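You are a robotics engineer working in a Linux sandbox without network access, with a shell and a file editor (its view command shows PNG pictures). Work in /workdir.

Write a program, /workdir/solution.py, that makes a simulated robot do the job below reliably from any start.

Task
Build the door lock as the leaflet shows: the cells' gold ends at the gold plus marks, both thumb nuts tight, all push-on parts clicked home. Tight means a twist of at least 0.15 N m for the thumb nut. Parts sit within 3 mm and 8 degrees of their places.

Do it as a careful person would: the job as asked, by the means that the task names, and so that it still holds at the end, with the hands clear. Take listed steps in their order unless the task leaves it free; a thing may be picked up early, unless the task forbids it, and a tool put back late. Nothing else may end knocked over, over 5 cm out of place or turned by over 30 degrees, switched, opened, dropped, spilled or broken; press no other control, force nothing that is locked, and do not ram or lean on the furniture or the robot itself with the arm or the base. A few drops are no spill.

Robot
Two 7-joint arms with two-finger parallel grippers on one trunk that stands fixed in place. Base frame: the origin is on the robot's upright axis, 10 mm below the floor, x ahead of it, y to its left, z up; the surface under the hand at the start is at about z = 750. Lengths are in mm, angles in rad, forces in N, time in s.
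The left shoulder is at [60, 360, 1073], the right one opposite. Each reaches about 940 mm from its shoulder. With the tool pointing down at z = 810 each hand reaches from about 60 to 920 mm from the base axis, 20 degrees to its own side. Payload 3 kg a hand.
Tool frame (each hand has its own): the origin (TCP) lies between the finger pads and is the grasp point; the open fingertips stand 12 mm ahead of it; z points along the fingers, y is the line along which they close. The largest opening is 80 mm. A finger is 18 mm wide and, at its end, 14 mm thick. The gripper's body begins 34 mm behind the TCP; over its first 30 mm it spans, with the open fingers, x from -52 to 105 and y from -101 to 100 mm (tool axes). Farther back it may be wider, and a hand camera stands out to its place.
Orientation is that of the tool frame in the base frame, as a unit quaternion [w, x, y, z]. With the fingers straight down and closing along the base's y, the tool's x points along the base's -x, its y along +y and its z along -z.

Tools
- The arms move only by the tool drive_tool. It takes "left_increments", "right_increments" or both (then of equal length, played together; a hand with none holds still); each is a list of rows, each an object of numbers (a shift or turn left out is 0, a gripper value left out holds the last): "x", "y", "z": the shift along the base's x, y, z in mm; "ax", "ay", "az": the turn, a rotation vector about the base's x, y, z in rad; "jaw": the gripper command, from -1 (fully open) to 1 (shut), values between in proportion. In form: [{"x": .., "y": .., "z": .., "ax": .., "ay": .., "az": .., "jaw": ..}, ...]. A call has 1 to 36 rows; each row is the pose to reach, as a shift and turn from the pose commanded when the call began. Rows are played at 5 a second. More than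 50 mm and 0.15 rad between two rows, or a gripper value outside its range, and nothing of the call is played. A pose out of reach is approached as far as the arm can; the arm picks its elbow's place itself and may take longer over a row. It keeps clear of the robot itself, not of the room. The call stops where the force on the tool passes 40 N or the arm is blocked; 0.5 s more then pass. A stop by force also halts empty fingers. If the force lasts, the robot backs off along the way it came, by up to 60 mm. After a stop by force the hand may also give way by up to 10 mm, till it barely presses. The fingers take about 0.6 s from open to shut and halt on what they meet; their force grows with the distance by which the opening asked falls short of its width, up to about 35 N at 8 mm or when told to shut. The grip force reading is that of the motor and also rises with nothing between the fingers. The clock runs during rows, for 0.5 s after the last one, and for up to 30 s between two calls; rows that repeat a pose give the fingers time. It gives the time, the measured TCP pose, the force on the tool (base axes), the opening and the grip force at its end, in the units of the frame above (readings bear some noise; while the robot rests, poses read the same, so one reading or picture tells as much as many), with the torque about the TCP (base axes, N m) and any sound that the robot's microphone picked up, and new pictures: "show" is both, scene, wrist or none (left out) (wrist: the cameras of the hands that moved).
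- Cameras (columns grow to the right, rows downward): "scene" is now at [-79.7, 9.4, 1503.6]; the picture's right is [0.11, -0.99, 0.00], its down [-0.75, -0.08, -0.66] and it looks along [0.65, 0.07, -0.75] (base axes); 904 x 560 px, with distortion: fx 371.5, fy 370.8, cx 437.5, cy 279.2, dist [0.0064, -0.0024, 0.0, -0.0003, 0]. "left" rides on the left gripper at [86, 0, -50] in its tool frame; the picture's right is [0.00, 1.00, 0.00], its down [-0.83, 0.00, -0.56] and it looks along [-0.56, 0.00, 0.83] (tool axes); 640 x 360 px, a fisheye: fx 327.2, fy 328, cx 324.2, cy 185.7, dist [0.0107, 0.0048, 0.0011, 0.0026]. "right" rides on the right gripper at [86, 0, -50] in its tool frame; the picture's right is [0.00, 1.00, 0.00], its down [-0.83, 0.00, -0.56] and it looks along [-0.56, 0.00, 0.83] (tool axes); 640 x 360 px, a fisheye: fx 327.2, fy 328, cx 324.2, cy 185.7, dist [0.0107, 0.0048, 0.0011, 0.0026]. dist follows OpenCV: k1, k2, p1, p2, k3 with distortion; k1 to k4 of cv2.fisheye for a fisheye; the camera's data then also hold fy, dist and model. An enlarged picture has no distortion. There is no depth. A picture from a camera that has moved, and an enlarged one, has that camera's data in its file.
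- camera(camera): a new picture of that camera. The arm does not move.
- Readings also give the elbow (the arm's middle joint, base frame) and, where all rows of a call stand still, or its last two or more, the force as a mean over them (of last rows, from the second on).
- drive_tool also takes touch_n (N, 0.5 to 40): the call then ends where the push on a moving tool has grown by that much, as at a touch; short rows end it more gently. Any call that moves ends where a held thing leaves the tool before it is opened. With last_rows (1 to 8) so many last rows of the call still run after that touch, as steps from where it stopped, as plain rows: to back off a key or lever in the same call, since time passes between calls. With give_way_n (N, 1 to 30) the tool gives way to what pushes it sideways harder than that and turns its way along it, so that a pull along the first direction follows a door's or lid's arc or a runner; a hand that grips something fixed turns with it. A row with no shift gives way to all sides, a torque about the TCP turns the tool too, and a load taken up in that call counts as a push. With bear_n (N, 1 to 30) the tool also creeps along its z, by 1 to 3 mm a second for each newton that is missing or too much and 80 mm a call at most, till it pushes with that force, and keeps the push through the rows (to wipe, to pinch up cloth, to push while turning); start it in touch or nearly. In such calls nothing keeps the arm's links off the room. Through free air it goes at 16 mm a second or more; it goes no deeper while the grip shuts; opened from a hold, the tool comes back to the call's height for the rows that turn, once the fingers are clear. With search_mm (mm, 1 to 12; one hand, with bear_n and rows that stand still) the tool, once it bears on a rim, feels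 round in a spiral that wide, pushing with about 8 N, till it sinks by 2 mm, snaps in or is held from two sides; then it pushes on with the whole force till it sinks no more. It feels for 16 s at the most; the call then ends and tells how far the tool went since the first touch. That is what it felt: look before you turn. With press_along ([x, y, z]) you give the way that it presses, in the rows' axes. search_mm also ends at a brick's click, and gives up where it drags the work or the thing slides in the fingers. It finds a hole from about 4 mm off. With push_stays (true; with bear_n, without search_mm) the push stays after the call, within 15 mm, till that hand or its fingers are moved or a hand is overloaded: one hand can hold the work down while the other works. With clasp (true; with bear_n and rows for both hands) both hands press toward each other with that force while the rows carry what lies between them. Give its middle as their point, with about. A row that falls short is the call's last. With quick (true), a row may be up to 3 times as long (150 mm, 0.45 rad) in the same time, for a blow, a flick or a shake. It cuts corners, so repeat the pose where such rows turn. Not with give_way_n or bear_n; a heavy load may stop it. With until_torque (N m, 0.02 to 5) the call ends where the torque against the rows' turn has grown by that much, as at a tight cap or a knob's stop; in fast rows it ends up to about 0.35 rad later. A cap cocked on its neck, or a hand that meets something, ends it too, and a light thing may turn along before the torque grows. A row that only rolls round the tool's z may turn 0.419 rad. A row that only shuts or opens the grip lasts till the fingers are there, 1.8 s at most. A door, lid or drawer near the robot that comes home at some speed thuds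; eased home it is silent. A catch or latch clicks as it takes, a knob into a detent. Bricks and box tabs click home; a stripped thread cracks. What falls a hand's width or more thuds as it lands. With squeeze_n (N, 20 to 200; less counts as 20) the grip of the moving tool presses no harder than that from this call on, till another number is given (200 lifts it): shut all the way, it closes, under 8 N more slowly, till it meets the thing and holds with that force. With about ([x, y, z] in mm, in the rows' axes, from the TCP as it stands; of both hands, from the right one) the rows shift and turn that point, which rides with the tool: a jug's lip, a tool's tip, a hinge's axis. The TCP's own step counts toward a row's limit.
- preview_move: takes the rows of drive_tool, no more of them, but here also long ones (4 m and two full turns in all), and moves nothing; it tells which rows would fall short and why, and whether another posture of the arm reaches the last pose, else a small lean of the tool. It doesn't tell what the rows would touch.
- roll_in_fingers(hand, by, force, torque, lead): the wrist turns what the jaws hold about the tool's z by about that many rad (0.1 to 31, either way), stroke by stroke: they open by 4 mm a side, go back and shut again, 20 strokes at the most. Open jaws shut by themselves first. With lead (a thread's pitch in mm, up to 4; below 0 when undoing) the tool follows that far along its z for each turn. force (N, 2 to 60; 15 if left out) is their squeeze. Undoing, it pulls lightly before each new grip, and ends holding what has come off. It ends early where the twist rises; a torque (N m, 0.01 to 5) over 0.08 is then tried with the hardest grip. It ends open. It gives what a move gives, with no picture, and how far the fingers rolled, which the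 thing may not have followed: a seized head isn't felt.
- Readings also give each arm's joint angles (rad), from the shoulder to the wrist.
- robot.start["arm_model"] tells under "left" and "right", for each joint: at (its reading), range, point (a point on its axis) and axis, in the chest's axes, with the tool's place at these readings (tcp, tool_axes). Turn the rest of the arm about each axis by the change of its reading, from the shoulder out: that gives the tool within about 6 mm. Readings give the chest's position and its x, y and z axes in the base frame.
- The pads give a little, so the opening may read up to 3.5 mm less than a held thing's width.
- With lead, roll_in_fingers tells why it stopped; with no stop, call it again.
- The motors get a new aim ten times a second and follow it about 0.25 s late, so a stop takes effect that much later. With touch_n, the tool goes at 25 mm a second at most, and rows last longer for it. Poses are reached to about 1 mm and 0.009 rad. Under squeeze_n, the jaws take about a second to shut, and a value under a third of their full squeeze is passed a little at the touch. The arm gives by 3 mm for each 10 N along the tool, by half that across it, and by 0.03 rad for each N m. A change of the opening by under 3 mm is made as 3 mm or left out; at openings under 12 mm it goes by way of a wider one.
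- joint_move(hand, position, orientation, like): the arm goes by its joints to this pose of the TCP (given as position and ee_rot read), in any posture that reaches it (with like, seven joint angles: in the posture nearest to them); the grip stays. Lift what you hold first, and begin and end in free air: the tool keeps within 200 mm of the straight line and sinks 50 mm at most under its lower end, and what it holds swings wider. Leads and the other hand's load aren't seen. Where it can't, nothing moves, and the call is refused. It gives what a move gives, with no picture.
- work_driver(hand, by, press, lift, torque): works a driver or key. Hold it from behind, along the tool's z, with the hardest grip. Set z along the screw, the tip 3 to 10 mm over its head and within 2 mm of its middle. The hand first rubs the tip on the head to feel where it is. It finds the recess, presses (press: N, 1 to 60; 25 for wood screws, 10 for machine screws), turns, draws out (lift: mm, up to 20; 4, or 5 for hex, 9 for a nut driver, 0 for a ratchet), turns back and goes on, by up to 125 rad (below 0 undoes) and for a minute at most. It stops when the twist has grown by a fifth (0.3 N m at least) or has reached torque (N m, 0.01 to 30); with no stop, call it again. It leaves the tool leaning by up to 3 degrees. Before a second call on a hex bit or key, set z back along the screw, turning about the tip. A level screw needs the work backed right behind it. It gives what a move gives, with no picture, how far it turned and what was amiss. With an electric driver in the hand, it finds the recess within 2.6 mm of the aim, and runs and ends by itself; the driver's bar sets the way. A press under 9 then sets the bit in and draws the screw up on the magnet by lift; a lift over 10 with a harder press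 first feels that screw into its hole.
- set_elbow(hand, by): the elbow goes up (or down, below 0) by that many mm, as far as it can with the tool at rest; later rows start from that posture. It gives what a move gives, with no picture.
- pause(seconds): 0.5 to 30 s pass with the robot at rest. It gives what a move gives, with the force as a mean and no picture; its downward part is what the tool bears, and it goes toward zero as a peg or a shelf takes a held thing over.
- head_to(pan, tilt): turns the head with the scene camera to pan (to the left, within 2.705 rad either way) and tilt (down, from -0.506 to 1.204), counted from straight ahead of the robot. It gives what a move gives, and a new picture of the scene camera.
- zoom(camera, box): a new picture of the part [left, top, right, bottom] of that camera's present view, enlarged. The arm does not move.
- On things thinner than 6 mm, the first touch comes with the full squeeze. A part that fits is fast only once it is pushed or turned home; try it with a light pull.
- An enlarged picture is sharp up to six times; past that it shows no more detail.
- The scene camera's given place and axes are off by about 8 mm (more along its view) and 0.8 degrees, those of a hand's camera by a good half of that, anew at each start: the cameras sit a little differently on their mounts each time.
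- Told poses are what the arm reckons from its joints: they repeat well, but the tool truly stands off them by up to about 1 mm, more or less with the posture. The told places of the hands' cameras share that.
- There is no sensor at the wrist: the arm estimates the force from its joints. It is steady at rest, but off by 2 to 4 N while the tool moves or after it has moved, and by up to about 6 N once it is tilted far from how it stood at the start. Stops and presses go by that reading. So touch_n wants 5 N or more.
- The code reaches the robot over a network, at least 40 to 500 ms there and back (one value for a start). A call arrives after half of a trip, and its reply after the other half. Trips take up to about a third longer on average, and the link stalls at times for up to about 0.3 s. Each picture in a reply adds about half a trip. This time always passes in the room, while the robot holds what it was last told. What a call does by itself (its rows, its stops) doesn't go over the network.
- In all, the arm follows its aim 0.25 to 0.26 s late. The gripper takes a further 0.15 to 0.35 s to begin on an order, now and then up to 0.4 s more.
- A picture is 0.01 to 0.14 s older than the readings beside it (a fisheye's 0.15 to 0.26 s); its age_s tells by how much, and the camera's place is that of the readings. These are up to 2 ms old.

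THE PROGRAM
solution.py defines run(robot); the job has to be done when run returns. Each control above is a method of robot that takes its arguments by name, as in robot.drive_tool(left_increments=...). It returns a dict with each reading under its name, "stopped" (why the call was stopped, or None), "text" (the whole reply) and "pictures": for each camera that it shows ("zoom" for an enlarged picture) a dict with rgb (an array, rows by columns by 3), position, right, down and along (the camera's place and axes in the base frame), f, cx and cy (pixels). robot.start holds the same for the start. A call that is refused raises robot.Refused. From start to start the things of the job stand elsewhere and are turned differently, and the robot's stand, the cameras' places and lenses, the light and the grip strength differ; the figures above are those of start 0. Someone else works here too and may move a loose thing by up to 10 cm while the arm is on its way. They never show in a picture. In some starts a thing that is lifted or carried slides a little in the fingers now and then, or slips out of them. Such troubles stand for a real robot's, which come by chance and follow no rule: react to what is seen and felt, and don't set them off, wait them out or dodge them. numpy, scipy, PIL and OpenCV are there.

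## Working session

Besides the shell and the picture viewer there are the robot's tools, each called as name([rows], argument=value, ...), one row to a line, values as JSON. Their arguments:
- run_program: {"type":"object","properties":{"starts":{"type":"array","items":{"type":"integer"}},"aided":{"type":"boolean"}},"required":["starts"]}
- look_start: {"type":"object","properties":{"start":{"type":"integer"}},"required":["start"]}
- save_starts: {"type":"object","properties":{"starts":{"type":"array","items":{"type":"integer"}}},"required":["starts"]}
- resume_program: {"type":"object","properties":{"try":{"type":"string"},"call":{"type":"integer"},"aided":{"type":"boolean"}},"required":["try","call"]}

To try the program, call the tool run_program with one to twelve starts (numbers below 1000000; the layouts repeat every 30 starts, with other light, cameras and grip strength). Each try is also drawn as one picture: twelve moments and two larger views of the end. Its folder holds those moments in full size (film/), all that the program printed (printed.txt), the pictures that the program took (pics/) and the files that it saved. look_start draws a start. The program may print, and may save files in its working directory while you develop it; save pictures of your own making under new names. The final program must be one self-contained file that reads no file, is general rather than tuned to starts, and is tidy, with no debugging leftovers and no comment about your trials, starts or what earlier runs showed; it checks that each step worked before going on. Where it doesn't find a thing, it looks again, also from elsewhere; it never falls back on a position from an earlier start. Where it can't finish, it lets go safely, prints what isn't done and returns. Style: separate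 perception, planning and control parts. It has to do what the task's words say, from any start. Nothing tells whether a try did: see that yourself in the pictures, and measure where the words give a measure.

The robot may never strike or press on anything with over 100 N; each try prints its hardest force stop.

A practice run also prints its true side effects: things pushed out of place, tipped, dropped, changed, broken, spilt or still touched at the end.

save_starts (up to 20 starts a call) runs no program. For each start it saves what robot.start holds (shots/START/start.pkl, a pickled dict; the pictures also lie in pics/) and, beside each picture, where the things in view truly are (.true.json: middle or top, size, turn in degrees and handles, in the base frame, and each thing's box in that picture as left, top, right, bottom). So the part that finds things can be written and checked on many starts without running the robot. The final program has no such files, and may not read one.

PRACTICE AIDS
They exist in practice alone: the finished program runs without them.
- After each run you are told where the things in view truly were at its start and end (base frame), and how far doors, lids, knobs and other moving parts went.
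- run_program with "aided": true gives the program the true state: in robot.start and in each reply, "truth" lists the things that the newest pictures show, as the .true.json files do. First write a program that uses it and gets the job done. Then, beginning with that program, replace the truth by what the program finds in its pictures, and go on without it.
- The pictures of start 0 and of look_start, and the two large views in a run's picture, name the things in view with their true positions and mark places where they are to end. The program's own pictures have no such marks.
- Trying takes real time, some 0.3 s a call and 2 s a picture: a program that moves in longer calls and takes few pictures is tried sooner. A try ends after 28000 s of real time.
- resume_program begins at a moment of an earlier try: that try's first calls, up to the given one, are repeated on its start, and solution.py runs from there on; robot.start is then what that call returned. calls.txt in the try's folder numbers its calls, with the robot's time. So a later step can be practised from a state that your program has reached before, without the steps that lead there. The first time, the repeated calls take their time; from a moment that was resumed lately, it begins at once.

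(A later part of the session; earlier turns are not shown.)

```bash
cd /workdir && cat src/m_control.py src/p_job.py
```

```text
# =====================================================================================
# Control
# =====================================================================================

class Setback(Exception):
    """A step did not go as planned; the job looks again and takes it up anew."""


class Rig:
    """The robot, with its latest readings and a count of the snaps that it has heard."""

    def __init__(self, robot):
        self.robot, self.reading, self.snaps = robot, robot.start, 0

    def move(self, control, **arguments):
        try:
            self.reading = getattr(self.robot, control)(**arguments)
        except self.robot.Refused as refusal:
            raise Setback(f"a move was refused: {refusal}")
        sounds = [line for line in self.reading["text"].splitlines() if line.startswith("heard")]
        self.snaps += any("snap" in line or "click" in line for line in sounds)
        return self.reading

    def zoom(self, camera, box):
        return self.robot.zoom(camera=camera, box=[float(edge) for edge in box])["pictures"]["zoom"]


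class Head:
    def __init__(self, rig):
        self.rig, self.camera = rig, Camera()

    def look(self, pan, tilt):
        """A view of the whole table, joined from enlarged pictures."""
        lens = self.rig.move("head_to", pan=pan, tilt=tilt)["pictures"]["scene"]
        columns = np.linspace(*np.clip(lens["cx"] + lens["f"] * np.array((-0.94, 0.94)), 3, lens["rgb"].shape[1] - 3), 5)
        rows = lens["cy"] + lens["f"] * np.linspace(-0.27, 0.33, 3)
        boxes = [(left - 3, top - 2, right + 3, bottom + 2)
                 for left, right in zip(columns, columns[1:]) for top, bottom in zip(rows, rows[1:])]
        return View(stitch([self.rig.zoom("scene", box) for box in boxes]), self.camera)


class Arm:
    """One arm with its gripper and its camera."""
    STIFFNESS = 2.7         # N for each mm by which the aim lies below what the tool presses on
    SIDE_GIVE = 0.15        # mm by which the arm gives to a side force of 1 N

    def __init__(self, rig, name):
        self.rig, self.name = rig, name
        side = 1 if name == "left" else -1
        self.reach, self.camera = Reach(side), Camera()
        self.rest, self.rest_joints = tool_pose((420, 500 * side, 1120), 0.0), None
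        self.aim = self.pose        # the pose last commanded, from which rows count
        self.is_shut = False
        self.lens = rig.reading["pictures"][name]
        self.mount = inverse(self.pose) @ View(self.lens, self.camera).told

    def read(self, name):
        return np.array(self.rig.reading[f"{self.name}_{name}"], float)

    @property
    def pose(self):
        return pose(self.read("position"), Rotation.from_quat(np.roll(self.read("ee_rot"), -1)).as_matrix())

    @property
    def width(self):
        return float(self.read("width"))

    @property
    def grips(self):
        return self.is_shut and self.width > 2.5

    @property
    def fingers(self):
        return Body(fingers_shape(self.width), self.pose)

    def _pixels(self, points, camera):
        local = apply(inverse(camera), points)
        angle = np.arctan2(np.linalg.norm(local[:, :2], axis=1), local[:, 2])
        return (self.lens["cx"], self.lens["cy"]) + self.lens["f"] * angle[:, None] * unit(local[:, :2])

    def sees(self, points, tool, blockers):
        """Which of the points the camera would show with the tool at that pose."""
        camera = nudged(tool @ self.mount, self.camera.mount_error)
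        pixels = self._pixels(points, camera)
        hidden = np.any([blocker.hides(points, camera[:3, 3], -0.25) for blocker in blockers], axis=0)
        return np.all((pixels > 0) & (pixels < self.lens["rgb"].shape[1::-1]), axis=1) & ~hidden

    def look(self, points, margin=10):
        """An enlarged view round the points."""
        pixels = self._pixels(points, nudged(self.pose @ self.mount, self.camera.mount_error))
        size = np.array(self.lens["rgb"].shape[1::-1])
        low, high = np.clip(pixels.min(axis=0), 0, size), np.clip(pixels.max(axis=0), 0, size)
        half = np.clip((high - low) / 2 + margin, 50, (230, size[1] / 2 - 1))
        middle = np.clip((low + high) / 2, half, size - half)
        return View(self.rig.zoom(self.name, np.r_[middle - half, middle + half]), self.camera, [self.fingers])

    def _drive(self, changes, opening=None, **guards):
        """Plays shifts and turns from the aim. Returns why the arm stopped short, or None."""
        jaw = {} if opening is None else {"jaw": float(np.clip(1 - opening / 40, -1, 1))}
        rows = [dict(zip(("x", "y", "z", "ax", "ay", "az"), change.tolist()), **jaw) for change in changes]
        stopped = self.rig.move("drive_tool", **{f"{self.name}_increments": rows}, **guards)["stopped"]
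        self.is_shut, last = self.is_shut if opening is None else opening == 0, changes[-1]
        self.aim = self.pose if stopped else pose(self.aim[:3, 3] + last[:3], turn(last[3:]) @ self.aim[:3, :3])
        return stopped

    def follow(self, poses, opening=None, **guards):
        for first in range(0, len(poses), 21):
            changes = [np.r_[target[:3, 3] - self.aim[:3, 3], turn_vector(target @ inverse(self.aim))]
                       for target in poses[first:first + 21]]
            if stopped := self._drive(changes, opening, **guards):
                return stopped

    def glide(self, *targets, opening=None, step=40.0, **guards):
        """Moves through free air by way of the targets, and checks the arrival."""
        for _ in range(3):
            poses = [tool for start, end in zip((self.aim, *targets), targets) for tool in self.reach.path(start, end, step)]
            if stopped := self.follow(poses + poses[-1:], opening, **guards):
                raise Setback(f"the {self.name} arm was stopped: {stopped}")
            miss = offset(self.aim, self.pose)
            if norm(miss[:3]) < 1.5 and norm(miss[3:]) < 0.02:
                return
            self.aim, targets = self.pose, targets[-1:]
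        raise Setback(f"the {self.name} arm fell short of its aim")

    def approach(self, tool, step):
        """Moves to the pose with care. A touch just short of it counts as arrival."""
        try:
            self.glide(tool, step=step, touch_n=10)
        except Setback:
            if norm(offset(self.pose, tool)[:3]) > 3:
                raise

    def settle(self):
        """At rest, takes up the posture that the arm first had there, since the elbow wanders during work."""
        if self.rest_joints is None:
            self.rest_joints = self.read("joint angles")
        if np.abs(self.read("joint angles") - self.rest_joints).max() > 0.5:
            self.rig.move("joint_move", hand=self.name, position=self.rest[:3, 3].tolist(), like=self.rest_joints.tolist(),
                          orientation=np.roll(Rotation.from_matrix(self.rest[:3, :3]).as_quat(), 1).tolist())
            self.aim = self.pose

    def rise(self, height, step=20.0):
        self.glide(shifted(self.aim, Z * height), step=step)

    def open(self, opening):
        self._drive([np.zeros(6)], opening)

    def shut(self):
        self.open(0)
        return self.width

    def lower(self, depth):
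        """Goes down slowly till it touches something. Returns whether it did."""
        return bool(self.follow([shifted(self.aim, -Z * step) for step in np.arange(1, depth + 1)], touch_n=7))

    def feel_round(self):
        """Bears lightly on the rim that it has met, and feels round for the way in."""
        self._drive([np.zeros(6)] * 3, bear_n=7, search_mm=3)
        self.aim = self.pose

    def sink(self, level, slack):
        """Lowers the tool toward the level, feeling for the way if need be. Returns whether it came within slack of it."""
        for attempt in range(3):
            if attempt:
                self.feel_round()
            self.lower(self.pose[2, 3] - level + 3)
            if self.pose[2, 3] - level < slack:
                return True
        return False

    def press(self, force):
        """Presses down harder by steps, giving way to the side, till the force is reached or something snaps; then lets up."""
        at_rest, snaps = self.read("ft_force"), self.rig.snaps
        for _ in range(9):
            push = self.read("ft_force") - at_rest
            if self.rig.snaps > snaps or push[2] > force - 1.5:
                break
            step = np.r_[self.SIDE_GIVE * push[:2], -min(3, (force - push[2]) / self.STIFFNESS)]
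            if self.follow([shifted(self.aim, step)]):
                break
        self.follow([self.pose])

    def roll(self, angle, rise=0.0):
        """Turns the hand about the upright through the TCP."""
        shares = np.linspace(0, 1, int(abs(angle) / 0.39) + 2)[1:]
        if stopped := self._drive([np.r_[Z * rise, Z * angle] * share for share in shares]):
            raise Setback(f"the {self.name} arm was stopped: {stopped}")

    def twist(self, torque):
        """Turns what is between the fingers clockwise and lets go. Returns whether it withstood the torque."""
        reply = self.rig.move("roll_in_fingers", hand=self.name, by=4.0, force=60, torque=torque, lead=PITCH)
        self.aim = self.pose
        return "torque asked for" in (reply["stopped"] or "")


# =====================================================================================
# Job
# =====================================================================================

@dataclass
class Load:
    """A part in an arm's fingers."""
    arm: Arm
    part: Part
    hold: np.ndarray        # the part's pose in the tool's frame
    width: float

    @property
    def body(self):
        return self.part.body.at(self.arm.pose @ self.hold)

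    def tool_for(self, goal):
        return goal @ inverse(self.hold)


class Job:
    ATTEMPTS = 12
    FIRM_PUSH, DRAGGING_PUSH = 33.0, 9.0
    STROKE, TIGHT_TWIST = 4.2, 0.17
    HEAD_AIMS = ((0, 0.8), (0.15, 0.76), (-0.15, 0.84))

    def __init__(self, robot):
        self.rig, self.scene = Rig(robot), Scene()
        self.head = Head(self.rig)
        self.arms = {arm.reach: arm for arm in (Arm(self.rig, "left"), Arm(self.rig, "right"))}
        self.load = None
        self.snapped, self.doubted = set(), set()
        self.surveys = 0

    @property
    def planner(self):
        return Planner(self.scene, list(self.arms))

    def run(self):
        undone = ["the whole job"]
        if self.persist("finding the case", self.get_ready):
            undone = [seat.kind.name for seat in self.scene.seats]
            for seat in self.scene.seats:
                if not self.persist(f"fitting the {seat.kind.name}", partial(self.install, seat)):
                    break
                undone.pop(0)
        self.persist("clearing the hands", self.withdraw, looking=False)
        print("Not done: " + ", ".join(undone) if undone else "The door lock is built.")

    def persist(self, name, step, looking=True):
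        """Tries a step until it works, with free hands and a new look at the table after each setback."""
        for attempt in range(self.ATTEMPTS):
            try:
                if attempt and looking and self.scene.seats:
                    self.survey()
                step()
                return True
            except Setback as setback:
                print(f"Setback in {name}: {setback}")
        return False

    # Looking

    def survey(self):
        self.withdraw()
        view = self.head.look(*self.HEAD_AIMS[self.surveys % len(self.HEAD_AIMS)])
        self.surveys += 1
        self.scene.take_in(view)
        if not self.scene.lock:
            raise Setback("the case is not in sight")
        return view

    def get_ready(self):
        """Finds the case, learns from it the parts' size and how the cameras sit, and then finds the parts."""
        scene, overview = self.scene, self.survey()
        seen = scene.lock.body
        (first, views), (second, more_views) = (self.calibrate(arm, overview, seen) for arm in self.arms.values())
        if norm(first.position - second.position) > 5 or abs(first.scale - second.scale) > 0.015:
            raise Setback("the hands' cameras disagree about the case")
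        case = Body(seen.shape, nudged(first.pose, offset(first.pose, second.pose) / 2), (first.scale + second.scale) / 2)
        self.head.camera.mount_error = fit_head_mount(overview, seen, case)
        scene.level, scene.scale = case.position[2], case.scale
        scene.seats = leaflet_seats(plus_ends(views + more_views, case))
        scene.take_in(View(overview.picture, self.head.camera))
        scene.lock.body = case

    @staticmethod
    def find_fingers(arm):
        pads = [apply(arm.pose, list(product((-9, 9), (38 * side, 58 * side), (-6, 12)))) for side in (-1, 1)]
        return [lock_on(View(arm.look(pad, 25).picture, arm.camera), arm.fingers, 13) for pad in pads]

    def calibrate(self, arm, overview, seen):
        """Calibrates a hand's camera on the case and, before two backgrounds, its fingers. Returns the case and views of it."""
        views, at_rest = [], self.find_fingers(arm)
        for height in (220, 120):
            strain, tool = self.planner.viewpoint(arm.reach, seen.position, height)
            if strain < np.inf:
                self.travel(arm, tool, 80)
                views.append(arm.look(seen.corners, 5))
        on_case = [lock_on(view, seen, 45) for view in views]
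        on_fingers = [max(pair, key=lambda fix: fix.support) for pair in zip(at_rest, self.find_fingers(arm))]
        if not views or min(fix.support for fix in on_case + on_fingers) < 0.57:
            raise Setback(f"the {arm.name} camera does not make out the case and the fingers")
        arm.camera.mount_error, case = fit_mount(on_fingers, on_case)
        views = [View(view.picture, arm.camera, view.blockers) for view in views]
        arm.camera.white *= grey_of(views[-1], case) / grey_of(overview, seen)
        return case, views

    def look_at(self, arm, part, margin=10):
        others = [other.body for other in [self.scene.lock] + self.scene.loose if other is not part]
        near = [body for body in others if norm(body.middle - part.body.middle) < body.radius + part.body.radius + 40]
        return arm.look(part.body.corners, margin).behind(*near)

    def find_part(self, arm, part):
        """Makes sure that the part is about where it was seen, and notes where exactly. Returns the view."""
        view = self.look_at(arm, part, 35)
        seen = spot(view, part.kind, [part.body], 12)
        if seen.support < 0.75 - 0.2 * seen.colour:
            self.scene.lose(part)
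            raise Setback(f"the {part.kind.name} is not where it was")
        part.body = part.kind.alike(seen.body, part.body.pose)
        if part.kind is SENSOR:
            part.body = foot_first(view, part.body)
        return view

    def landmarks(self, point):
        """The edge points of the lock by which a point of it is found."""
        lock = self.scene.lock.body
        edges = lock.to_world(lock.shape.edges[:, :3])
        return edges[np.linalg.norm((edges - point)[:, :2], axis=1) < 85]

    def find_lock(self, arm, point, *blockers):
        """Notes where exactly the lock is, by its edges round the point."""
        if not self.scene.follow_lock(arm.look(self.landmarks(point)).behind(*blockers), point):
            raise Setback("the case is not where it was")

    def seek(self):
        """Looks for the stray part with a hand's camera, from several sides and in one place after another."""
        scene, size = self.scene, Hunt.RADIUS + self.scene.stray.body.radius
        for place in scene.hideouts():
            (reach, tools), views = self.planner.views_round(place, 40 + size), []
            for tool in tools:
                self.travel(self.arms[reach], tool, 80)
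                views.append(self.arms[reach].look(place + np.vstack([ring(size, -15, 12), ring(size, 25, 12)]), 0))
            if len(views) > 1:
                if len(self.landmarks(place)) > 600:
                    scene.follow_lock(views[-1], place)
                known = [part.body for part in [scene.lock] + scene.loose if part not in scene.doubles()]
                part = Hunt(views, scene.stray, known, scene.level).near(place)
                if Hunt.convinces(part):
                    return scene.found(part)
        raise Setback(f"no {scene.stray.kind.name} is in sight")

    # Moving

    def travel(self, arm, tool, opening=None):
        """Takes the empty hand to a pose, by a way above all things, after the other one has made room."""
        for other in self.arms.values():
            if other is not arm:
                self.park(other)
        track = self.planner.route(arm.reach, arm.aim, tool, HOVER, 35)
        arm.glide(track[0], *track, tool, opening=opening, step=46)

    def park(self, arm):
        if norm(offset(arm.aim, arm.rest)) > 5:
            track = self.planner.route(arm.reach, arm.aim, arm.rest, HOVER + 20, 35)
            arm.glide(track[0], *track, step=46)
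            arm.settle()

    def withdraw(self):
        """Puts down what is held and takes both hands away."""
        load, scene = self.load, self.scene
        if load:
            scene.lose(load.part)
        if load and load.arm.shut() and load.arm.grips:
            self.put_aside()
        elif load:
            load.part.body = load.body.at(shifted(load.body.pose, 20 * unit(load.part.body.middle - load.body.middle)))
        self.load = scene.held = None
        for arm in self.arms.values():
            if arm.grips:
                arm.open(arm.width + LEAVING_GAP)
            self.park(arm)

    def take(self, move):
        """Grips the move's part. Returns False if it lies so differently that the move has to be planned anew."""
        arm, part, grip = self.arms[move.reach], move.part, move.grip
        planned = part.body.pose
        self.travel(arm, shifted(planned @ grip.pose, Z * HOVER), grip.opening + 14)
        above = self.find_part(arm, part)
        if norm(offset(planned, part.body.pose)[3:]) > 0.25 or not arm.reach.allows(part.body.pose @ grip.pose):
            return False
        tool = part.body.pose @ grip.pose
        self.scene.tried.append(tool)
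        arm.glide(shifted(tool, 32 * unit(Z - tool[2, 1] * tool[:3, 1])), opening=grip.opening, step=12)
        arm.approach(tool, step=5)
        part.body, _ = fit_body([above, self.look_at(arm, part)], part.body, (2, 2, 2, 0.002, 0.002, 0.03))
        if norm(offset(arm.aim, part.body.pose @ grip.pose)[:3]) > 1.0:
            arm.approach(part.body.pose @ grip.pose, step=2)
        width = arm.shut()
        hold = inverse(arm.pose) @ part.body.pose
        hold[1, 3] -= (hold @ grip.pose)[1, 3]
        if not 0.72 * grip.width - 1 < width < grip.width + 1.5:
            arm.open(grip.opening)
            raise Setback(f"the fingers did not close on the {part.kind.name} as they should")
        self.load, self.scene.held = Load(arm, part, hold, width), part
        self.see_load()
        return True

    def see_load(self):
        """Notes how the load sits in the fingers: as before, slid down, or else. Returns the support for that."""
        load, before = self.load, self.load.body
        if not load.arm.grips:
            raise Setback(f"the {load.part.kind.name} slipped out of the fingers")
        view, pads = load.arm.look(before.corners, 15), load.arm.pose @ pose(Z * 7)
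        fits = [fit_body([view], before, spreads, pads) for spreads in
                ((0.6, 0.4, 0.2, 0.01, 0.015, 0.02), (0.6, 0.4, 3, 0.01, 0.03, 0.02), (3, 0.4, 3, 0.02, 0.12, 0.05))]
        body, share = fits[np.argmax([share - 0.04 * k for k, (_, share) in enumerate(fits)])]
        load.hold = inverse(load.arm.pose) @ body.pose
        return share

    def carry(self, tool):
        """Carries the load, low over the table, to that pose of the tool or as far above it as need be."""
        arm, body = self.load.arm, self.load.part.body.at(self.load.hold)
        track = self.planner.route(arm.reach, arm.aim, tool, 10 + 0.2 * body.radius, 16, [body.lattice()])
        arm.glide(track[0], *track, step=21)

    def release(self):
        arm, self.load, self.scene.held = self.load.arm, None, None
        arm.open(arm.width + LEAVING_GAP + 1)
        arm.rise(HOVER)

    def set_down(self, tool):
        """Sets the load on the table, with the tool about at that pose."""
        arm, part = self.load.arm, self.load.part
        self.carry(shifted(tool, Z * 20))
        arm.lower(arm.aim[2, 3] - tool[2, 3] + 3)
        self.see_load()
        body = self.load.body
        part.body = (body.levelled() if tilt_of(body.pose) < 0.4 else body).resting_on(self.scene.level)
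        self.release()

    def put_aside(self):
        load = self.load
        tool = self.planner.aside(load.arm.reach, load.part, load.body, Grip(inverse(load.hold), load.width, gap=14))
        if tool is None:
            raise Setback(f"there is no place for the {load.part.kind.name}")
        self.set_down(tool)

    def drag(self, move):
        """Draws the part over the table under the shut fingertips."""
        arm, part = self.arms[move.reach], move.part
        way = move.goal[:3, 3] - part.body.position
        tool = part.body.pose @ move.grip.pose
        self.travel(arm, shifted(tool, Z * HOVER + way / 2), 40)
        before = part.body.middle
        self.find_part(arm, part)
        arm.shut()
        tool = shifted(tool, part.body.middle - before)
        arm.glide(shifted(tool, Z * 15), shifted(tool, Z * 4), step=12)
        if not arm.lower(14):
            raise Setback(f"the fingertips do not meet the {part.kind.name}")
        arm.follow([shifted(arm.aim, way * share - Z * self.DRAGGING_PUSH / arm.STIFFNESS) for share in np.linspace(0, 1, 16)])
        arm.rise(HOVER)
        part.body = part.body.at(shifted(part.body.pose, way))

    def carry_out(self, move):
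        if not move.grip.width:
            self.drag(move)
        elif self.take(move):
            self.insert(move) if move.seat else self.set_down(move.goal @ move.grip.pose)

    # Building

    def install(self, seat):
        scene = self.scene
        if seat not in scene.filled and not scene.parts_for(seat):
            scene.stray = Part(seat.kind, Body(seat.kind.shape, seat.pose_in(scene.lock.body), scene.scale))
        if not scene.stray and (move := self.planner.lock_move()):
            self.carry_out(move)
        for count in range(8):
            if scene.stray and not (count and scene.stray.body.is_upright):
                self.seek()
                scene.adopt(seat)
            if seat in scene.filled:
                return self.secure(seat)
            move = cheapest((self.planner.next_move(part, seat) for part in scene.parts_for(seat)), among=1)
            if move is None:
                break
            self.carry_out(move)
        raise Setback(f"no way was found to bring the {seat.kind.name} to its seat")

    def sighting_pose(self, tool, point):
        """A pose near this one from which the load does not hide the lock round the point."""
        def in_sight(trial):
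            return np.sum(self.load.arm.sees(self.landmarks(point), trial, [self.load.body.at(trial @ self.load.hold)]))

        trials = [tool @ pose(Y * shift) for shift in (0, 30, -30, 60, -60, 90, -90)]
        return max([tool, *filter(self.load.arm.reach.allows, trials)], key=lambda trial: min(in_sight(trial), 900))

    def insert(self, move):
        """Sets the load into its seat, and presses it home if the fingers have room for that."""
        arm, seat, load, scene = self.load.arm, move.seat, self.load, self.scene
        turned = flat_pose(0, 0, 0, offset(seat.pose_in(scene.lock.body), move.goal)[5])
        entry, snaps = seat.entry * scene.scale, self.rig.snaps
        for _ in range(2):
            self.carry(self.sighting_pose(shifted(load.tool_for(move.goal), Z * (entry + 12)), move.goal[:3, 3]))
            if self.see_load() < 0.56 or tilt_of(load.hold @ move.grip.pose) > 0.15 or abs(arm.width - load.width) > 1.5:
                raise Setback(f"the {seat.kind.name} slid in the fingers")
            self.find_lock(arm, move.goal[:3, 3], load.body)
            home = load.tool_for(seat.pose_in(scene.lock.body) @ turned)
            beside = shifted(home, seat.swerve * scene.lock.body.pose[:3, 0])
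            above = shifted(beside, Z * (arm.aim[2, 3] - home[2, 3]))
            arm.glide(above, above, shifted(beside, Z * (entry + 3)), shifted(home, Z * (entry + 3)), step=10)
            if arm.sink(home[2, 3], seat.inside * scene.scale):
                break
            arm.rise(entry + 5, step=8)
        else:
            raise Setback(f"the {seat.kind.name} does not go into its seat")
        if seat.fit == SNAP and not seat.short and self.rig.snaps == snaps:
            arm.press(self.FIRM_PUSH)
        if self.rig.snaps > snaps:
            self.snapped.add(seat)
        scene.fill(seat, load.part, offset(scene.lock.body.pose, seat.pose_in(scene.lock.body) @ turned)[5])
        self.release()

    def secure(self, seat):
        """Fastens and checks a seated part. One that fails twice is to be taken out and fitted anew."""
        try:
            if seat.fit == THREAD:
                self.tighten(seat)
            elif seat.fit != LOOSE and seat not in self.snapped:
                self.push_home(seat)
            self.inspect(seat)
        except Setback:
            if seat in self.doubted and seat not in self.snapped:
                self.scene.empty(seat)
            self.doubted ^= {seat}
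            raise

    def visit(self, seat, opening):
        """Brings a hand above the seat, if none is there, and finds the lock. Returns the arm."""
        top = self.scene.seated(seat).to_world(Z * seat.kind.shape.corners[:, 2].max())
        arm = min(self.arms.values(), key=lambda arm: norm(arm.aim[:3, 3] - top))
        if norm(arm.aim[:3, 3] - top) > 2 * HOVER:
            reach, tool = self.planner.pose_over(top)
            arm = self.arms[reach]
            self.travel(arm, shifted(tool, Z * HOVER), opening)
        self.find_lock(arm, top)
        return arm

    def push_home(self, seat):
        """Pushes a seated part down with the shut fingers, and feels whether it is level with its seat."""
        arm, snaps = self.visit(seat, 40), self.rig.snaps
        top = self.scene.seated(seat).to_world(Z * seat.kind.shape.corners[:, 2].max())
        home = tool_pose(top + Z * FINGERTIP, heading_of(arm.aim))
        arm.shut()
        arm.glide(shifted(home, Z * (seat.entry + 3)), step=12)
        arm.lower(seat.entry + 6)
        arm.press(self.FIRM_PUSH)
        height = arm.pose[2, 3] - home[2, 3]
        arm.rise(15, step=10)
        arm.glide(shifted(home, Z * 45), opening=40, step=15)
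        if self.rig.snaps > snaps:
            self.snapped.add(seat)
        elif seat.fit == SNAP:
            raise Setback(f"the {seat.kind.name} did not click")
        elif height > 1.8:
            raise Setback(f"the {seat.kind.name} stands {height:.1f} mm too high")

    def inspect(self, seat):
        arm = self.visit(seat, 40)
        expected = self.scene.seated(seat)
        view = arm.look(expected.corners, 15).behind(*self.scene.neighbours(seat))
        fits = [fit_body([view], expected, (play, play, play / 2, 0.01, 0.01, 0.02)) for play in (0.5, 0.9)]
        body, share = max(fits, key=lambda fit: fit[1])
        recognised = seat in self.snapped or colour_match(view, seat.kind, body) > 0.4
        if share < 0.55 or not recognised or norm(body.position - expected.position) > 2.5:
            raise Setback(f"the {seat.kind.name} does not show in its seat")

    def tighten(self, seat):
        """Runs the nut down, stroke by stroke, till it is seen to sink no more; then has the wrist prove the twist."""
        arm, scale = self.visit(seat, 40), self.scene.scale
        home, levels = self.scene.seated(seat), []
        nut = home.at(shifted(home.pose, Z * 3))
        opening, grip = NUT.width * scale + 12, Z * (NUT.tips * scale + FINGERTIP)
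        arm.roll(-self.STROKE / 2 - arm.reach.coordinates(arm.aim)[3])
        arm.glide(arm.reach.twisted(nut.position + grip, -self.STROKE / 2), opening=opening, step=10)
        while True:
            before = arm.look(nut.corners, 25)
            arm.roll(self.STROKE)
            nut, share = fit_body([before, arm.look(nut.corners, 25)], nut, (1.5, 1.5, 1 if levels else 3, 0.005, 0.005, 0.001))
            if share < 0.55:
                raise Setback("the thumb nut does not show on its stud")
            levels.append(nut.position[2] - home.position[2])
            arm.glide(arm.reach.twisted(nut.position + grip, self.STROKE / 2))
            stalled = len(levels) > 2 and levels[-3] - levels[-1] < 0.3 and levels[-1] < 1.8
            if (tight := stalled and arm.twist(self.TIGHT_TWIST)) or len(levels) > 20:
                break
            if stalled:
                arm.glide(arm.reach.twisted(nut.position + grip, self.STROKE / 2), opening=opening)
            arm.shut()
            arm.roll(-self.STROKE, -PITCH * self.STROKE / FULL_TURN * (levels[-1] > 0.8))
            arm.open(opening)
        arm.rise(HOVER)
        if not tight:
            raise Setback("the thumb nut is not tight")


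def run(robot):
    Job(robot).run()
```

```bash
cd /workdir && cat dev/x_pop.py; cat runs/037_start156/trace.txt | tail -150 | cut -c1-200; ls runs/037_start156 runs/037_start156/fits | head -60
```

```text
def HOOK(j):
    def go():
        s = j.scene; j.rig.move('pause', seconds=0.5)
        for a in j.arms.values(): a.aim = a.pose
        s.fill(s.seats[18], s.loose[0], 0); j.survey()
        def look(k):
            place = s.seated(s.seats[k]).middle; reach, tools = j.planner.views_round(place, 110); arm = j.arms[reach]; V = []
            for tool in tools:
                j.travel(arm, tool, 80); V.append(arm.look(s.lock.body.corners, 5))
            g, sg = fit_body(V, s.seated(s.seats[7]), (4, 4, 2, .01, .01, .03)); c, sc = fit_body(V, s.seated(s.seats[18]), (4, 4, 2, .03, .03, .03))
            log('cover rel', offset(g.pose, c.pose) / np.r_[[s.scale] * 3, [1e-3] * 3], sg, sc); _keep('cover', V, c, c, None, None)
        look(18)
        for k in (10, 11, 18):
            try: j.push_home(s.seats[k]); log('CLICK', k)
            except Setback as e: log(k, e)
        look(18)
        reach, tool = j.planner.pose_over(s.seated(s.seats[18]).middle); arm = j.arms[reach]
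        arm = j.visit(s.seats[18], 40); part = Part(CELL_COVER, s.seated(s.seats[18])); del s.filled[s.seats[18]]; s._remodel(); s.loose = [part]
        m = j.planner.table_move(part, j.planner.places(part, part.body, 40)); j.carry_out(m); j.survey()
        for k in (12, 13, 14, 15, 16, 17):
            try: j.push_home(s.seats[k]); log('PUSHED', k)
            except Setback as e: log(k, e)
    j.run = go
#670 1180s   survey 0 of 0 lock 1.35 []
#677 1203s cover rel [112.56   0.56   0.31  -3.95  32.83  -0.51] 0.5364055299539171 0.6833681280445373
#679 1209s      follow_lock lock [-2.  -0.   0.4] [-3  3 -2] sup 0.6
#679 1209s      follow_lock lock [-0.5  0.  -0.3] [-6  4 -3] sup 0.62
#682 1216s        lower 10.0 True [ 0.2 -0.3  0.2] [0.1 1.  0.5]
#689 1221s        press 33.0 None [0.5 0.3 0.5] [0.4 1.9 0.8]
#691 1224s 10 the button did not click
#692 1224s      follow_lock lock [ 0.3 -0.   0.3] [-1  4 -5] sup 0.52
#692 1224s      follow_lock lock [ 0.3 -0.   0.3] [-1  4 -5] sup 0.52
#695 1233s        lower 17.0 True [ 0.2  0.5 -0. ] [-0.1  1.1  1.2]
#703 1239s        press 33.0 None [0.4 0.6 0.1] [0.4 0.4 1.9]
#705 1242s 11 the knob did not click
#707 1244s      follow_lock lock [-0.9  0.3 -0.6] [-3  5  8] sup 0.5
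#707 1244s      follow_lock lock [ 0.7  0.2 -0.6] [ -3   4 -11] sup 0.5
#710 1252s        lower 13.0 True [ 0.  -0.1  2.4] [0.8 0.8 0.5]
#717 1257s        press 33.0 None [ 0.  -0.6  2.3] [ 1.4  1.6 -0.9]
#719 1260s 18 the battery cover did not click
#725 1271s cover rel [112.08   0.55  -0.05  -5.58  25.35   5.45] 0.5612009237875288 0.6840640222686152
#726 1271s      follow_lock lock [ 0.8  0.4 -0.3] [ 2 -3  0] sup 0.58
#726 1271s      follow_lock lock [ 0.6 -0.9 -0.3] [ 2 -3  0] sup 0.58
#726 1271s   move battery cover right [445. -17. 751.] -> [440. 120. 737.] lean 0.0 cost 1.7 weak 0.0 w 14 tilt 0.0 0.0
#728 1280s      settle left [ 0.7  -0.87 -0.84  2.42 -0.61  1.42  0.18] 
#731 1286s      spot battery cover [8.6 0.3 1.2] 3 sup 0.67 col 0.6
#734 1290s      take battery cover [ 0.1 -0.1  0.3] [-1  3  6] sup 0.62
#736 1291s      see_load battery cover [-0.5 -0.  -0.1] [ 4 14  2] sup 0.75
#736 1291s      see_load battery cover [-0.5 -0.  -0.1] [ 4 14  2] sup 0.75
#736 1291s      see_load battery cover [-0.5  0.  -0.1] [ 5 14  2] sup 0.76
#736 1291s      took True width -0.8 29.8
#739 1304s        lower 38.3 True [ -0.1   0.7 -36. ] [0.6 0.9 2.2]
#740 1304s      see_load battery cover [-0.1  0.1 -0.2] [-5 -8  2] sup 0.92
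#740 1304s      see_load battery cover [-0.1  0.1 -0.2] [-5 -8  2] sup 0.92
#740 1304s      see_load battery cover [-0.1  0.1 -0.2] [-6 -8  2] sup 0.92
#744 1315s      settle right [-0.3  -0.53 -0.06  2.47 -0.03  1.21 -0.34] 
#753 1316s   survey 1 of 1 lock 1.4 []
#756 1342s      follow_lock lock [-1.5  0.1 -0.5] [-2  1 -1] sup 0.56
#756 1342s      follow_lock lock [-0.1 -0.1 -0.5] [-2  1 -1] sup 0.56
#759 1350s        lower 11.5 True [-0.2 -0.6  0.6] [ 0.8 -0.4 -0.4]
#765 1355s        press 33.0 None [-0.1 -0.5  0.5] [ 0.4 -0.7  0.6]
#767 1357s 12 the relay did not click
#768 1357s      follow_lock lock [ 0.1 -0.5 -0.1] [ 0  2 -1] sup 0.59
#768 1357s      follow_lock lock [-0.4  0.2 -0.1] [0 2 0] sup 0.59
#771 1364s        lower 10.5 True [0.2 0.3 0. ] [ 0.6 -0.6  0. ]
#778 1370s        press 33.0 None [0.2 0.3 0.1] [ 0.2  0.2 -0.1]
#780 1373s 13 the buzzer did not click
#781 1373s      follow_lock lock [ 0.2 -0.2 -0.5] [-5 -1  1] sup 0.57
#781 1373s      follow_lock lock [ 0.2 -0.2 -0.5] [-5 -1  1] sup 0.57
#784 1382s        lower 17.0 True [ 0.3 -0.6 -0. ] [ 0.7 -0.2  0.7]
#791 1388s        press 33.0 None [0.2 0.  0.1] [ 0.5 -1.   0.8]
#793 1390s PUSHED 14
#794 1390s      follow_lock lock [-0.1 -0.2 -0.8] [-5  1 -2] sup 0.57
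#794 1390s      follow_lock lock [ 0.1 -0.9 -0.7] [-5  1 -3] sup 0.56
#797 1398s        lower 17.0 True [0.  0.  0.2] [1.4 0.4 1.7]
#803 1403s        press 33.0 None [-0.4  0.9  0.2] [ 0.5 -0.1  1.7]
#805 1405s PUSHED 15
#806 1405s      follow_lock lock [ 0.4  0.2 -0.6] [-1 -1 -1] sup 0.57
#806 1405s      follow_lock lock [ 0.1 -0.8 -0.6] [-1 -1 -1] sup 0.57
#809 1414s        lower 17.0 True [-0.   0.3  0.2] [1.1 0.3 0.4]
#816 1420s        press 33.0 None [-0.   0.5  0.1] [0.7 0.4 0.8]
#818 1422s PUSHED 16
#819 1422s      follow_lock lock [ 0.1 -0.1 -0.3] [-2 -1 -1] sup 0.6
#819 1422s      follow_lock lock [ 0.1 -0.1 -0.3] [-2 -1 -1] sup 0.6
#822 1431s        lower 17.0 True [ 0.1  0.5 -0.2] [0.2 0.3 0.3]
#829 1436s        press 33.0 None [-0.   0.3 -0.2] [ 0.5 -0.3  0.1]
#831 1439s PUSHED 17
#831 1439s end real 1611
runs/037_start156:
calls.txt
film
film.png
fits
pics
printed.txt
solution.py
state
trace.txt

runs/037_start156/fits:
0677_cover.pkl
0679_follow_lock.pkl
0692_follow_lock.pkl
0707_follow_lock.pkl
0725_cover.pkl
0726_follow_lock.pkl
0731_spot.pkl
0734_take.pkl
0736_see_load.pkl
0740_see_load.pkl
0756_follow_lock.pkl
0768_follow_lock.pkl
0781_follow_lock.pkl
0794_follow_lock.pkl
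0806_follow_lock.pkl
0819_follow_lock.pkl
```

```bash
cd /workdir && cat dev/trace.py; cat dev/mk.sh; cat dev/t.sh; cat dev/show.py
```

```text
# ---- dev tracing (not part of the final program) ----
import pickle, sys, time, os, traceback
np.set_printoptions(precision=2, suppress=True, linewidth=200)
_T = dict(n=0, job=None, t0=time.time(), k=0); _log = open('trace.txt', 'w', buffering=1); os.makedirs('fits', exist_ok=True); os.makedirs('state', exist_ok=True)
_print = print
def log(*a): _print(f"#{_T['n']} {_T['job'].rig.reading['clock']:.0f}s", *a, file=_log)
def print(*a):
    log(*a)
    if not str(a[0]).startswith('  '): _print(f"#{_T['n']}", str(a[0]).replace('Setback in fitting the', '')[:60]) if not str(a[0]).startswith('Setback') else None
_KN = {k.name: k for k in list(globals().values()) if isinstance(k, Kind)}
def _name(shape): return next((k.name for k in _KN.values() if k.shape is shape), 'lock' if isinstance(shape, Group) else '?')
class _Robot:
    def __init__(s, r): s.r, s.start, s.Refused = r, r.start, r.Refused
    def __getattr__(s, name):
        def f(**a):
            out = getattr(s.r, name)(**a); _T['n'] += 1
            ex = [l for l in out['text'].split('\n') if l.startswith(('heard', 'stopped')) and 'changed by as much' not in l]
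            if ex: log('   !', name, ' | '.join(ex)[:250])
            if any('left the tool' in l for l in ex): L = _T['job'].load; log('   DROP', L and L.part.kind.name, out[(L.arm.name if L else 'left') + '_position'])
            if 'truth' in out: _T['truth'] = out['truth']
            return out
        return f
_fit = fit_body
def _keep(tag, views, body, out, spreads, frame):
    j = _T['job']; f = f"fits/{_T['n']:04d}_{tag}.pkl"
    V = [(dict(v.picture, rgb=cv2.imencode('.jpg', v.rgb, [1, 93])[1]), v.camera.mount_error, v.camera.white.copy(), [(_name(b.shape), b.pose, b.scale, b.shape.boxes[2][0][1] * 2 if _name(b.shape) == '?' else 0) for b in v.blockers]) for v in views]
    pickle.dump(dict(views=V, name=_name(body.shape), start=body.pose, end=out.pose, scale=body.scale, spreads=spreads, frame=frame, filled={j.scene.seats.index(s): y for s, y in j.scene.filled.items()}), open(f, 'wb'))
def fit_body(views, body, spreads, frame=None):
    out, share = _fit(views, body, spreads, frame); fr = sys._getframe(1)
    if fr.f_code.co_name in ('<genexpr>', '<listcomp>'): fr = fr.f_back
    if fr.f_code.co_qualname.startswith(('Job.', 'Scene.')):
        F = pose(body.position, body.pose[:3, :3]) if frame is None else frame; d = offset(F, out.pose @ inverse(body.pose) @ F)
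        log('    ', fr.f_code.co_name, _name(body.shape), d[:3].round(1), (d[3:] * 1e3).round().astype(int), 'sup', round(share, 2)); _keep(fr.f_code.co_name, views, body, out, spreads, frame)
    return out, share
_spot = spot
def spot(view, kind, guesses, radius, *a, **k):
    p = _spot(view, kind, guesses, radius, *a, **k)
    if sys._getframe(1).f_code.co_qualname.startswith('Job.'):
        d = offset(guesses[0].pose, p.body.pose); log('     spot', kind.name, d[:3].round(1), round(d[5] * 1e3), 'sup', round(p.support, 2), 'col', round(p.colour, 2)); _keep('spot', [view], guesses[0], p.body, None, None)
    return p
def _wrap(cls, name, before=None, after=None):
    f = getattr(cls, name)
    def g(self, *a, **k):
        s = before(self, *a) if before else None
        r = f(self, *a, **k)
        if after: after(self, s, r, *a)
        return r
    setattr(cls, name, g)
def _state(j, seat):
    s = j.scene; log('==', j.scene.seats.index(seat), seat.kind.name, f"real {time.time() - _T['t0']:.0f}")
    pickle.dump(dict(seat=s.seats.index(seat), level=s.level, scale=s.scale, lock=s.lock.body.pose, filled={s.seats.index(k): y for k, y in s.filled.items()}, snapped=[s.seats.index(k) for k in j.snapped],
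        parts=[(p.kind.name, p.body.pose) for p in [s.lock] + s.loose], boxes=[(b.shape.boxes, b.pose) for b in s.leaflet + s.clutter], rim=s.table_rim, n=_T['n'],
        head=(j.head.camera.mount_error, j.head.camera.white), reading={k: v for k, v in j.rig.reading.items() if k != 'pictures'},
        arms={a.name: (a.camera.mount_error, a.camera.white, a.aim, a.mount, dict(a.lens, rgb=a.lens['rgb'].shape)) for a in j.arms.values()}), open(f"state/{_T['n']}.pkl", 'wb'))
_wrap(Job, 'install', _state)
_wrap(Job, 'carry_out', lambda j, m: log('  move', m.part.kind.name, j.arms[m.reach].name, m.part.body.position.round(), '->', 'seat' if m.seat else m.goal[:3, 3].round(), 'lean', round(norm(lean_of(m.part.body.pose @ m.grip.pose)), 2), 'cost', round(m.cost, 1), 'weak', round(m.grip.weakness, 1), 'w', round(m.grip.width), 'tilt', round(tilt_of(m.part.body.pose), 2), round(tilt_of(m.goal), 2)))
_wrap(Job, 'take', None, lambda j, s, r, m: log('     took', r, 'width', round(j.arms[m.reach].width - m.grip.width, 1), j.arms[m.reach].read('grasp_force')))
def _home():
    f = sys._getframe(1)
    while f and 'home' not in f.f_locals: f = f.f_back
    return f and f.f_locals['home']
_wrap(Arm, 'sink', lambda a, *_: log('       over', (a.pose - _home())[:3, 3].round(1)), lambda a, s, r, *_: log('     sunk', _T['job'].load.part.kind.name, r, (a.pose - _home())[:3, 3].round(1)))
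_wrap(Job, 'survey', None, lambda j, s, r: log('  survey', len(j.scene.loose), 'of', len(j.scene.seats) - len(j.scene.filled), 'lock', round(j.scene.lock.merit, 2), [(p.kind.name, round(float(p.merit), 2)) for p in j.scene.loose if p.merit < 1.3]))
_wrap(Job, 'get_ready', None, lambda j, s, r: log('  ready', len(j.scene.loose), round(j.scene.level, 1), round(j.scene.scale, 3), [s.place[3] > 0 for s in j.scene.seats if s.kind is CELL], [(p.kind.name, round(float(p.merit), 2)) for p in j.scene.loose if p.merit < 1.3]))
_wrap(Arm, 'twist', None, lambda a, s, r, t: log('     twist', r, a.rig.reading['stopped'], a.rig.reading.get('fingers rolled'), a.rig.reading.get('strokes'), a.read('joint angles')))
_wrap(Arm, 'settle', lambda a: a.read('joint angles'), lambda a, s, r: log('     settle', a.name, s, a.read('joint angles') if (s != a.read('joint angles')).any() else ''))
def _pack(v): return (dict(v.picture, rgb=cv2.imencode('.jpg', v.rgb, [1, 95])[1]), v.camera.mount_error, v.camera.white.copy(), [(_name(b.shape), b.pose, b.scale, b.shape.boxes[2][0][1] * 2 if _name(b.shape) == '?' else 0) for b in v.blockers])
def _hunted(h, t, r, point):
    j = _T['job']; log('  hunt', h.kind.name, point[:2].round(), f'{time.process_time() - t:.0f}s', r and f'at {(r.body.middle - Z * h.level).round()} tilt {tilt_of(r.body.pose):.2f} sup {r.support:.2f} col {r.colour:.2f}')
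    pickle.dump(dict(views=[_pack(v) for v in h.views], name=h.kind.name, start=h.last.pose, end=(r.body if r else h.last).pose, found=r.support > .4, scale=h.last.scale, point=point, level=h.level, known=[(_name(b.shape), b.pose) for b in h.known],
        filled={j.scene.seats.index(s): y for s, y in j.scene.filled.items()}), open(f"fits/{_T['n']:04d}_hunt.pkl", 'wb'))
_wrap(Hunt, 'near', lambda *a: time.process_time(), _hunted)
_wrap(Job, 'sighting_pose', None, lambda j, s, r, tool, p: norm(offset(tool, r)) > 1 and log('     sighting', offset(tool, r)[1].round()))
def _touch(tag):
    def after(a, s, r, *args):
        h = _home(); log('      ', tag, round(float(args[0]), 1), r, (a.pose - (s if h is None else h))[:3, 3].round(1), a.read('ft_force'))
    return after
_wrap(Arm, 'feel_round', None, lambda a, s, r: log('       feel 0 None', (a.pose - _home())[:3, 3].round(1), a.read('ft_force'), [l for l in a.rig.reading['text'].splitlines() if 'first touch' in l or 'search' in l][:1]))
_wrap(Arm, 'lower', lambda a, d: a.aim, _touch('lower')); _wrap(Arm, 'press', lambda a, d: a.aim, _touch('press'))
def _restore(robot):
    D = pickle.load(open(open('/workdir/dev/resume.txt').read().strip(), 'rb'))
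    robot.start = dict(D['reading'], pictures={n: dict(v[4], rgb=np.zeros(v[4]['rgb'], np.uint8)) for n, v in D['arms'].items()})
    j = _T['job'] = Job(robot); s = j.scene; _T['n'] = D['n']
    for a in j.arms.values(): a.camera.mount_error, a.camera.white, a.aim, a.mount = D['arms'][a.name][:4]
    j.head.camera.mount_error, j.head.camera.white = D['head']
    s.level, s.scale, s.table_rim, s.seats = D['level'], D['scale'], D['rim'], leaflet_seats([1, -1, 1, -1])
    P = [Part(_KN[n], Body(_KN[n].shape, p, s.scale)) for n, p in D['parts']]; s.lock, s.loose = P[0], P[1:]
    B = [Body(Shape().box(*np.c_[b[0][0], b[0][1]].ravel(), show=''), p) for b, p in D['boxes']]; s.leaflet, s.clutter = B[:1], B[1:]
    s.filled = {s.seats[k]: y for k, y in D['filled'].items()}; s._remodel()
    j.snapped = {s.seats[k] for k in D['snapped']}; j.get_ready = lambda: None; inst = j.install
    j.install = lambda seat: None if s.seats.index(seat) < D['seat'] else inst(seat)
    return j
def run(robot):
    robot = _Robot(robot)
    j = _T['job'] = _restore(robot) if robot.start.get('clock', 1) > 0 else Job(robot)
    if 'HOOK' in globals(): HOOK(j)
    if 'STOP' in globals():
        inst = j.install; j.install = lambda seat: inst(seat) if j.scene.seats.index(seat) < STOP else None
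    try: j.run()
    except Exception: log(traceback.format_exc()); _print(traceback.format_exc()[-400:])
    log('end real', round(time.time() - _T['t0']))
#!/bin/bash
# mk.sh [devfile...] : solution.py = src + dev files
cd /workdir; cat src/*.py > solution.py; for f in "$@"; do cat dev/$f.py >> solution.py; done
#!/bin/bash
awk -v a=$2 -v b=$3 '{n=substr($1,2)+0} n>=a&&n<=b' /workdir/runs/$1/trace.txt | grep -v "${4:-settle\|follow_lock\|see_load}" | cut -c1-150; echo
import sys; sys.path.insert(0,'/workdir/dev')
from lib import *
ims=[]
for f in sys.argv[1:]:
    r,s,n=f.split('/'); V,a,b,D=load_fit(glob.glob(f'/workdir/runs/{r}_start{s}/fits/*{n}*.pkl')[0]); ims.append(cv2.resize(overlay(V[-1],b),(480,480),interpolation=cv2.INTER_AREA))
while len(ims)>3 and len(ims)%3: ims.append(ims[0]*0)
cv2.imwrite('/tmp/a.png',np.vstack([np.hstack(ims[k:k+3]) for k in range(0,len(ims),3)])[...,::-1])
```

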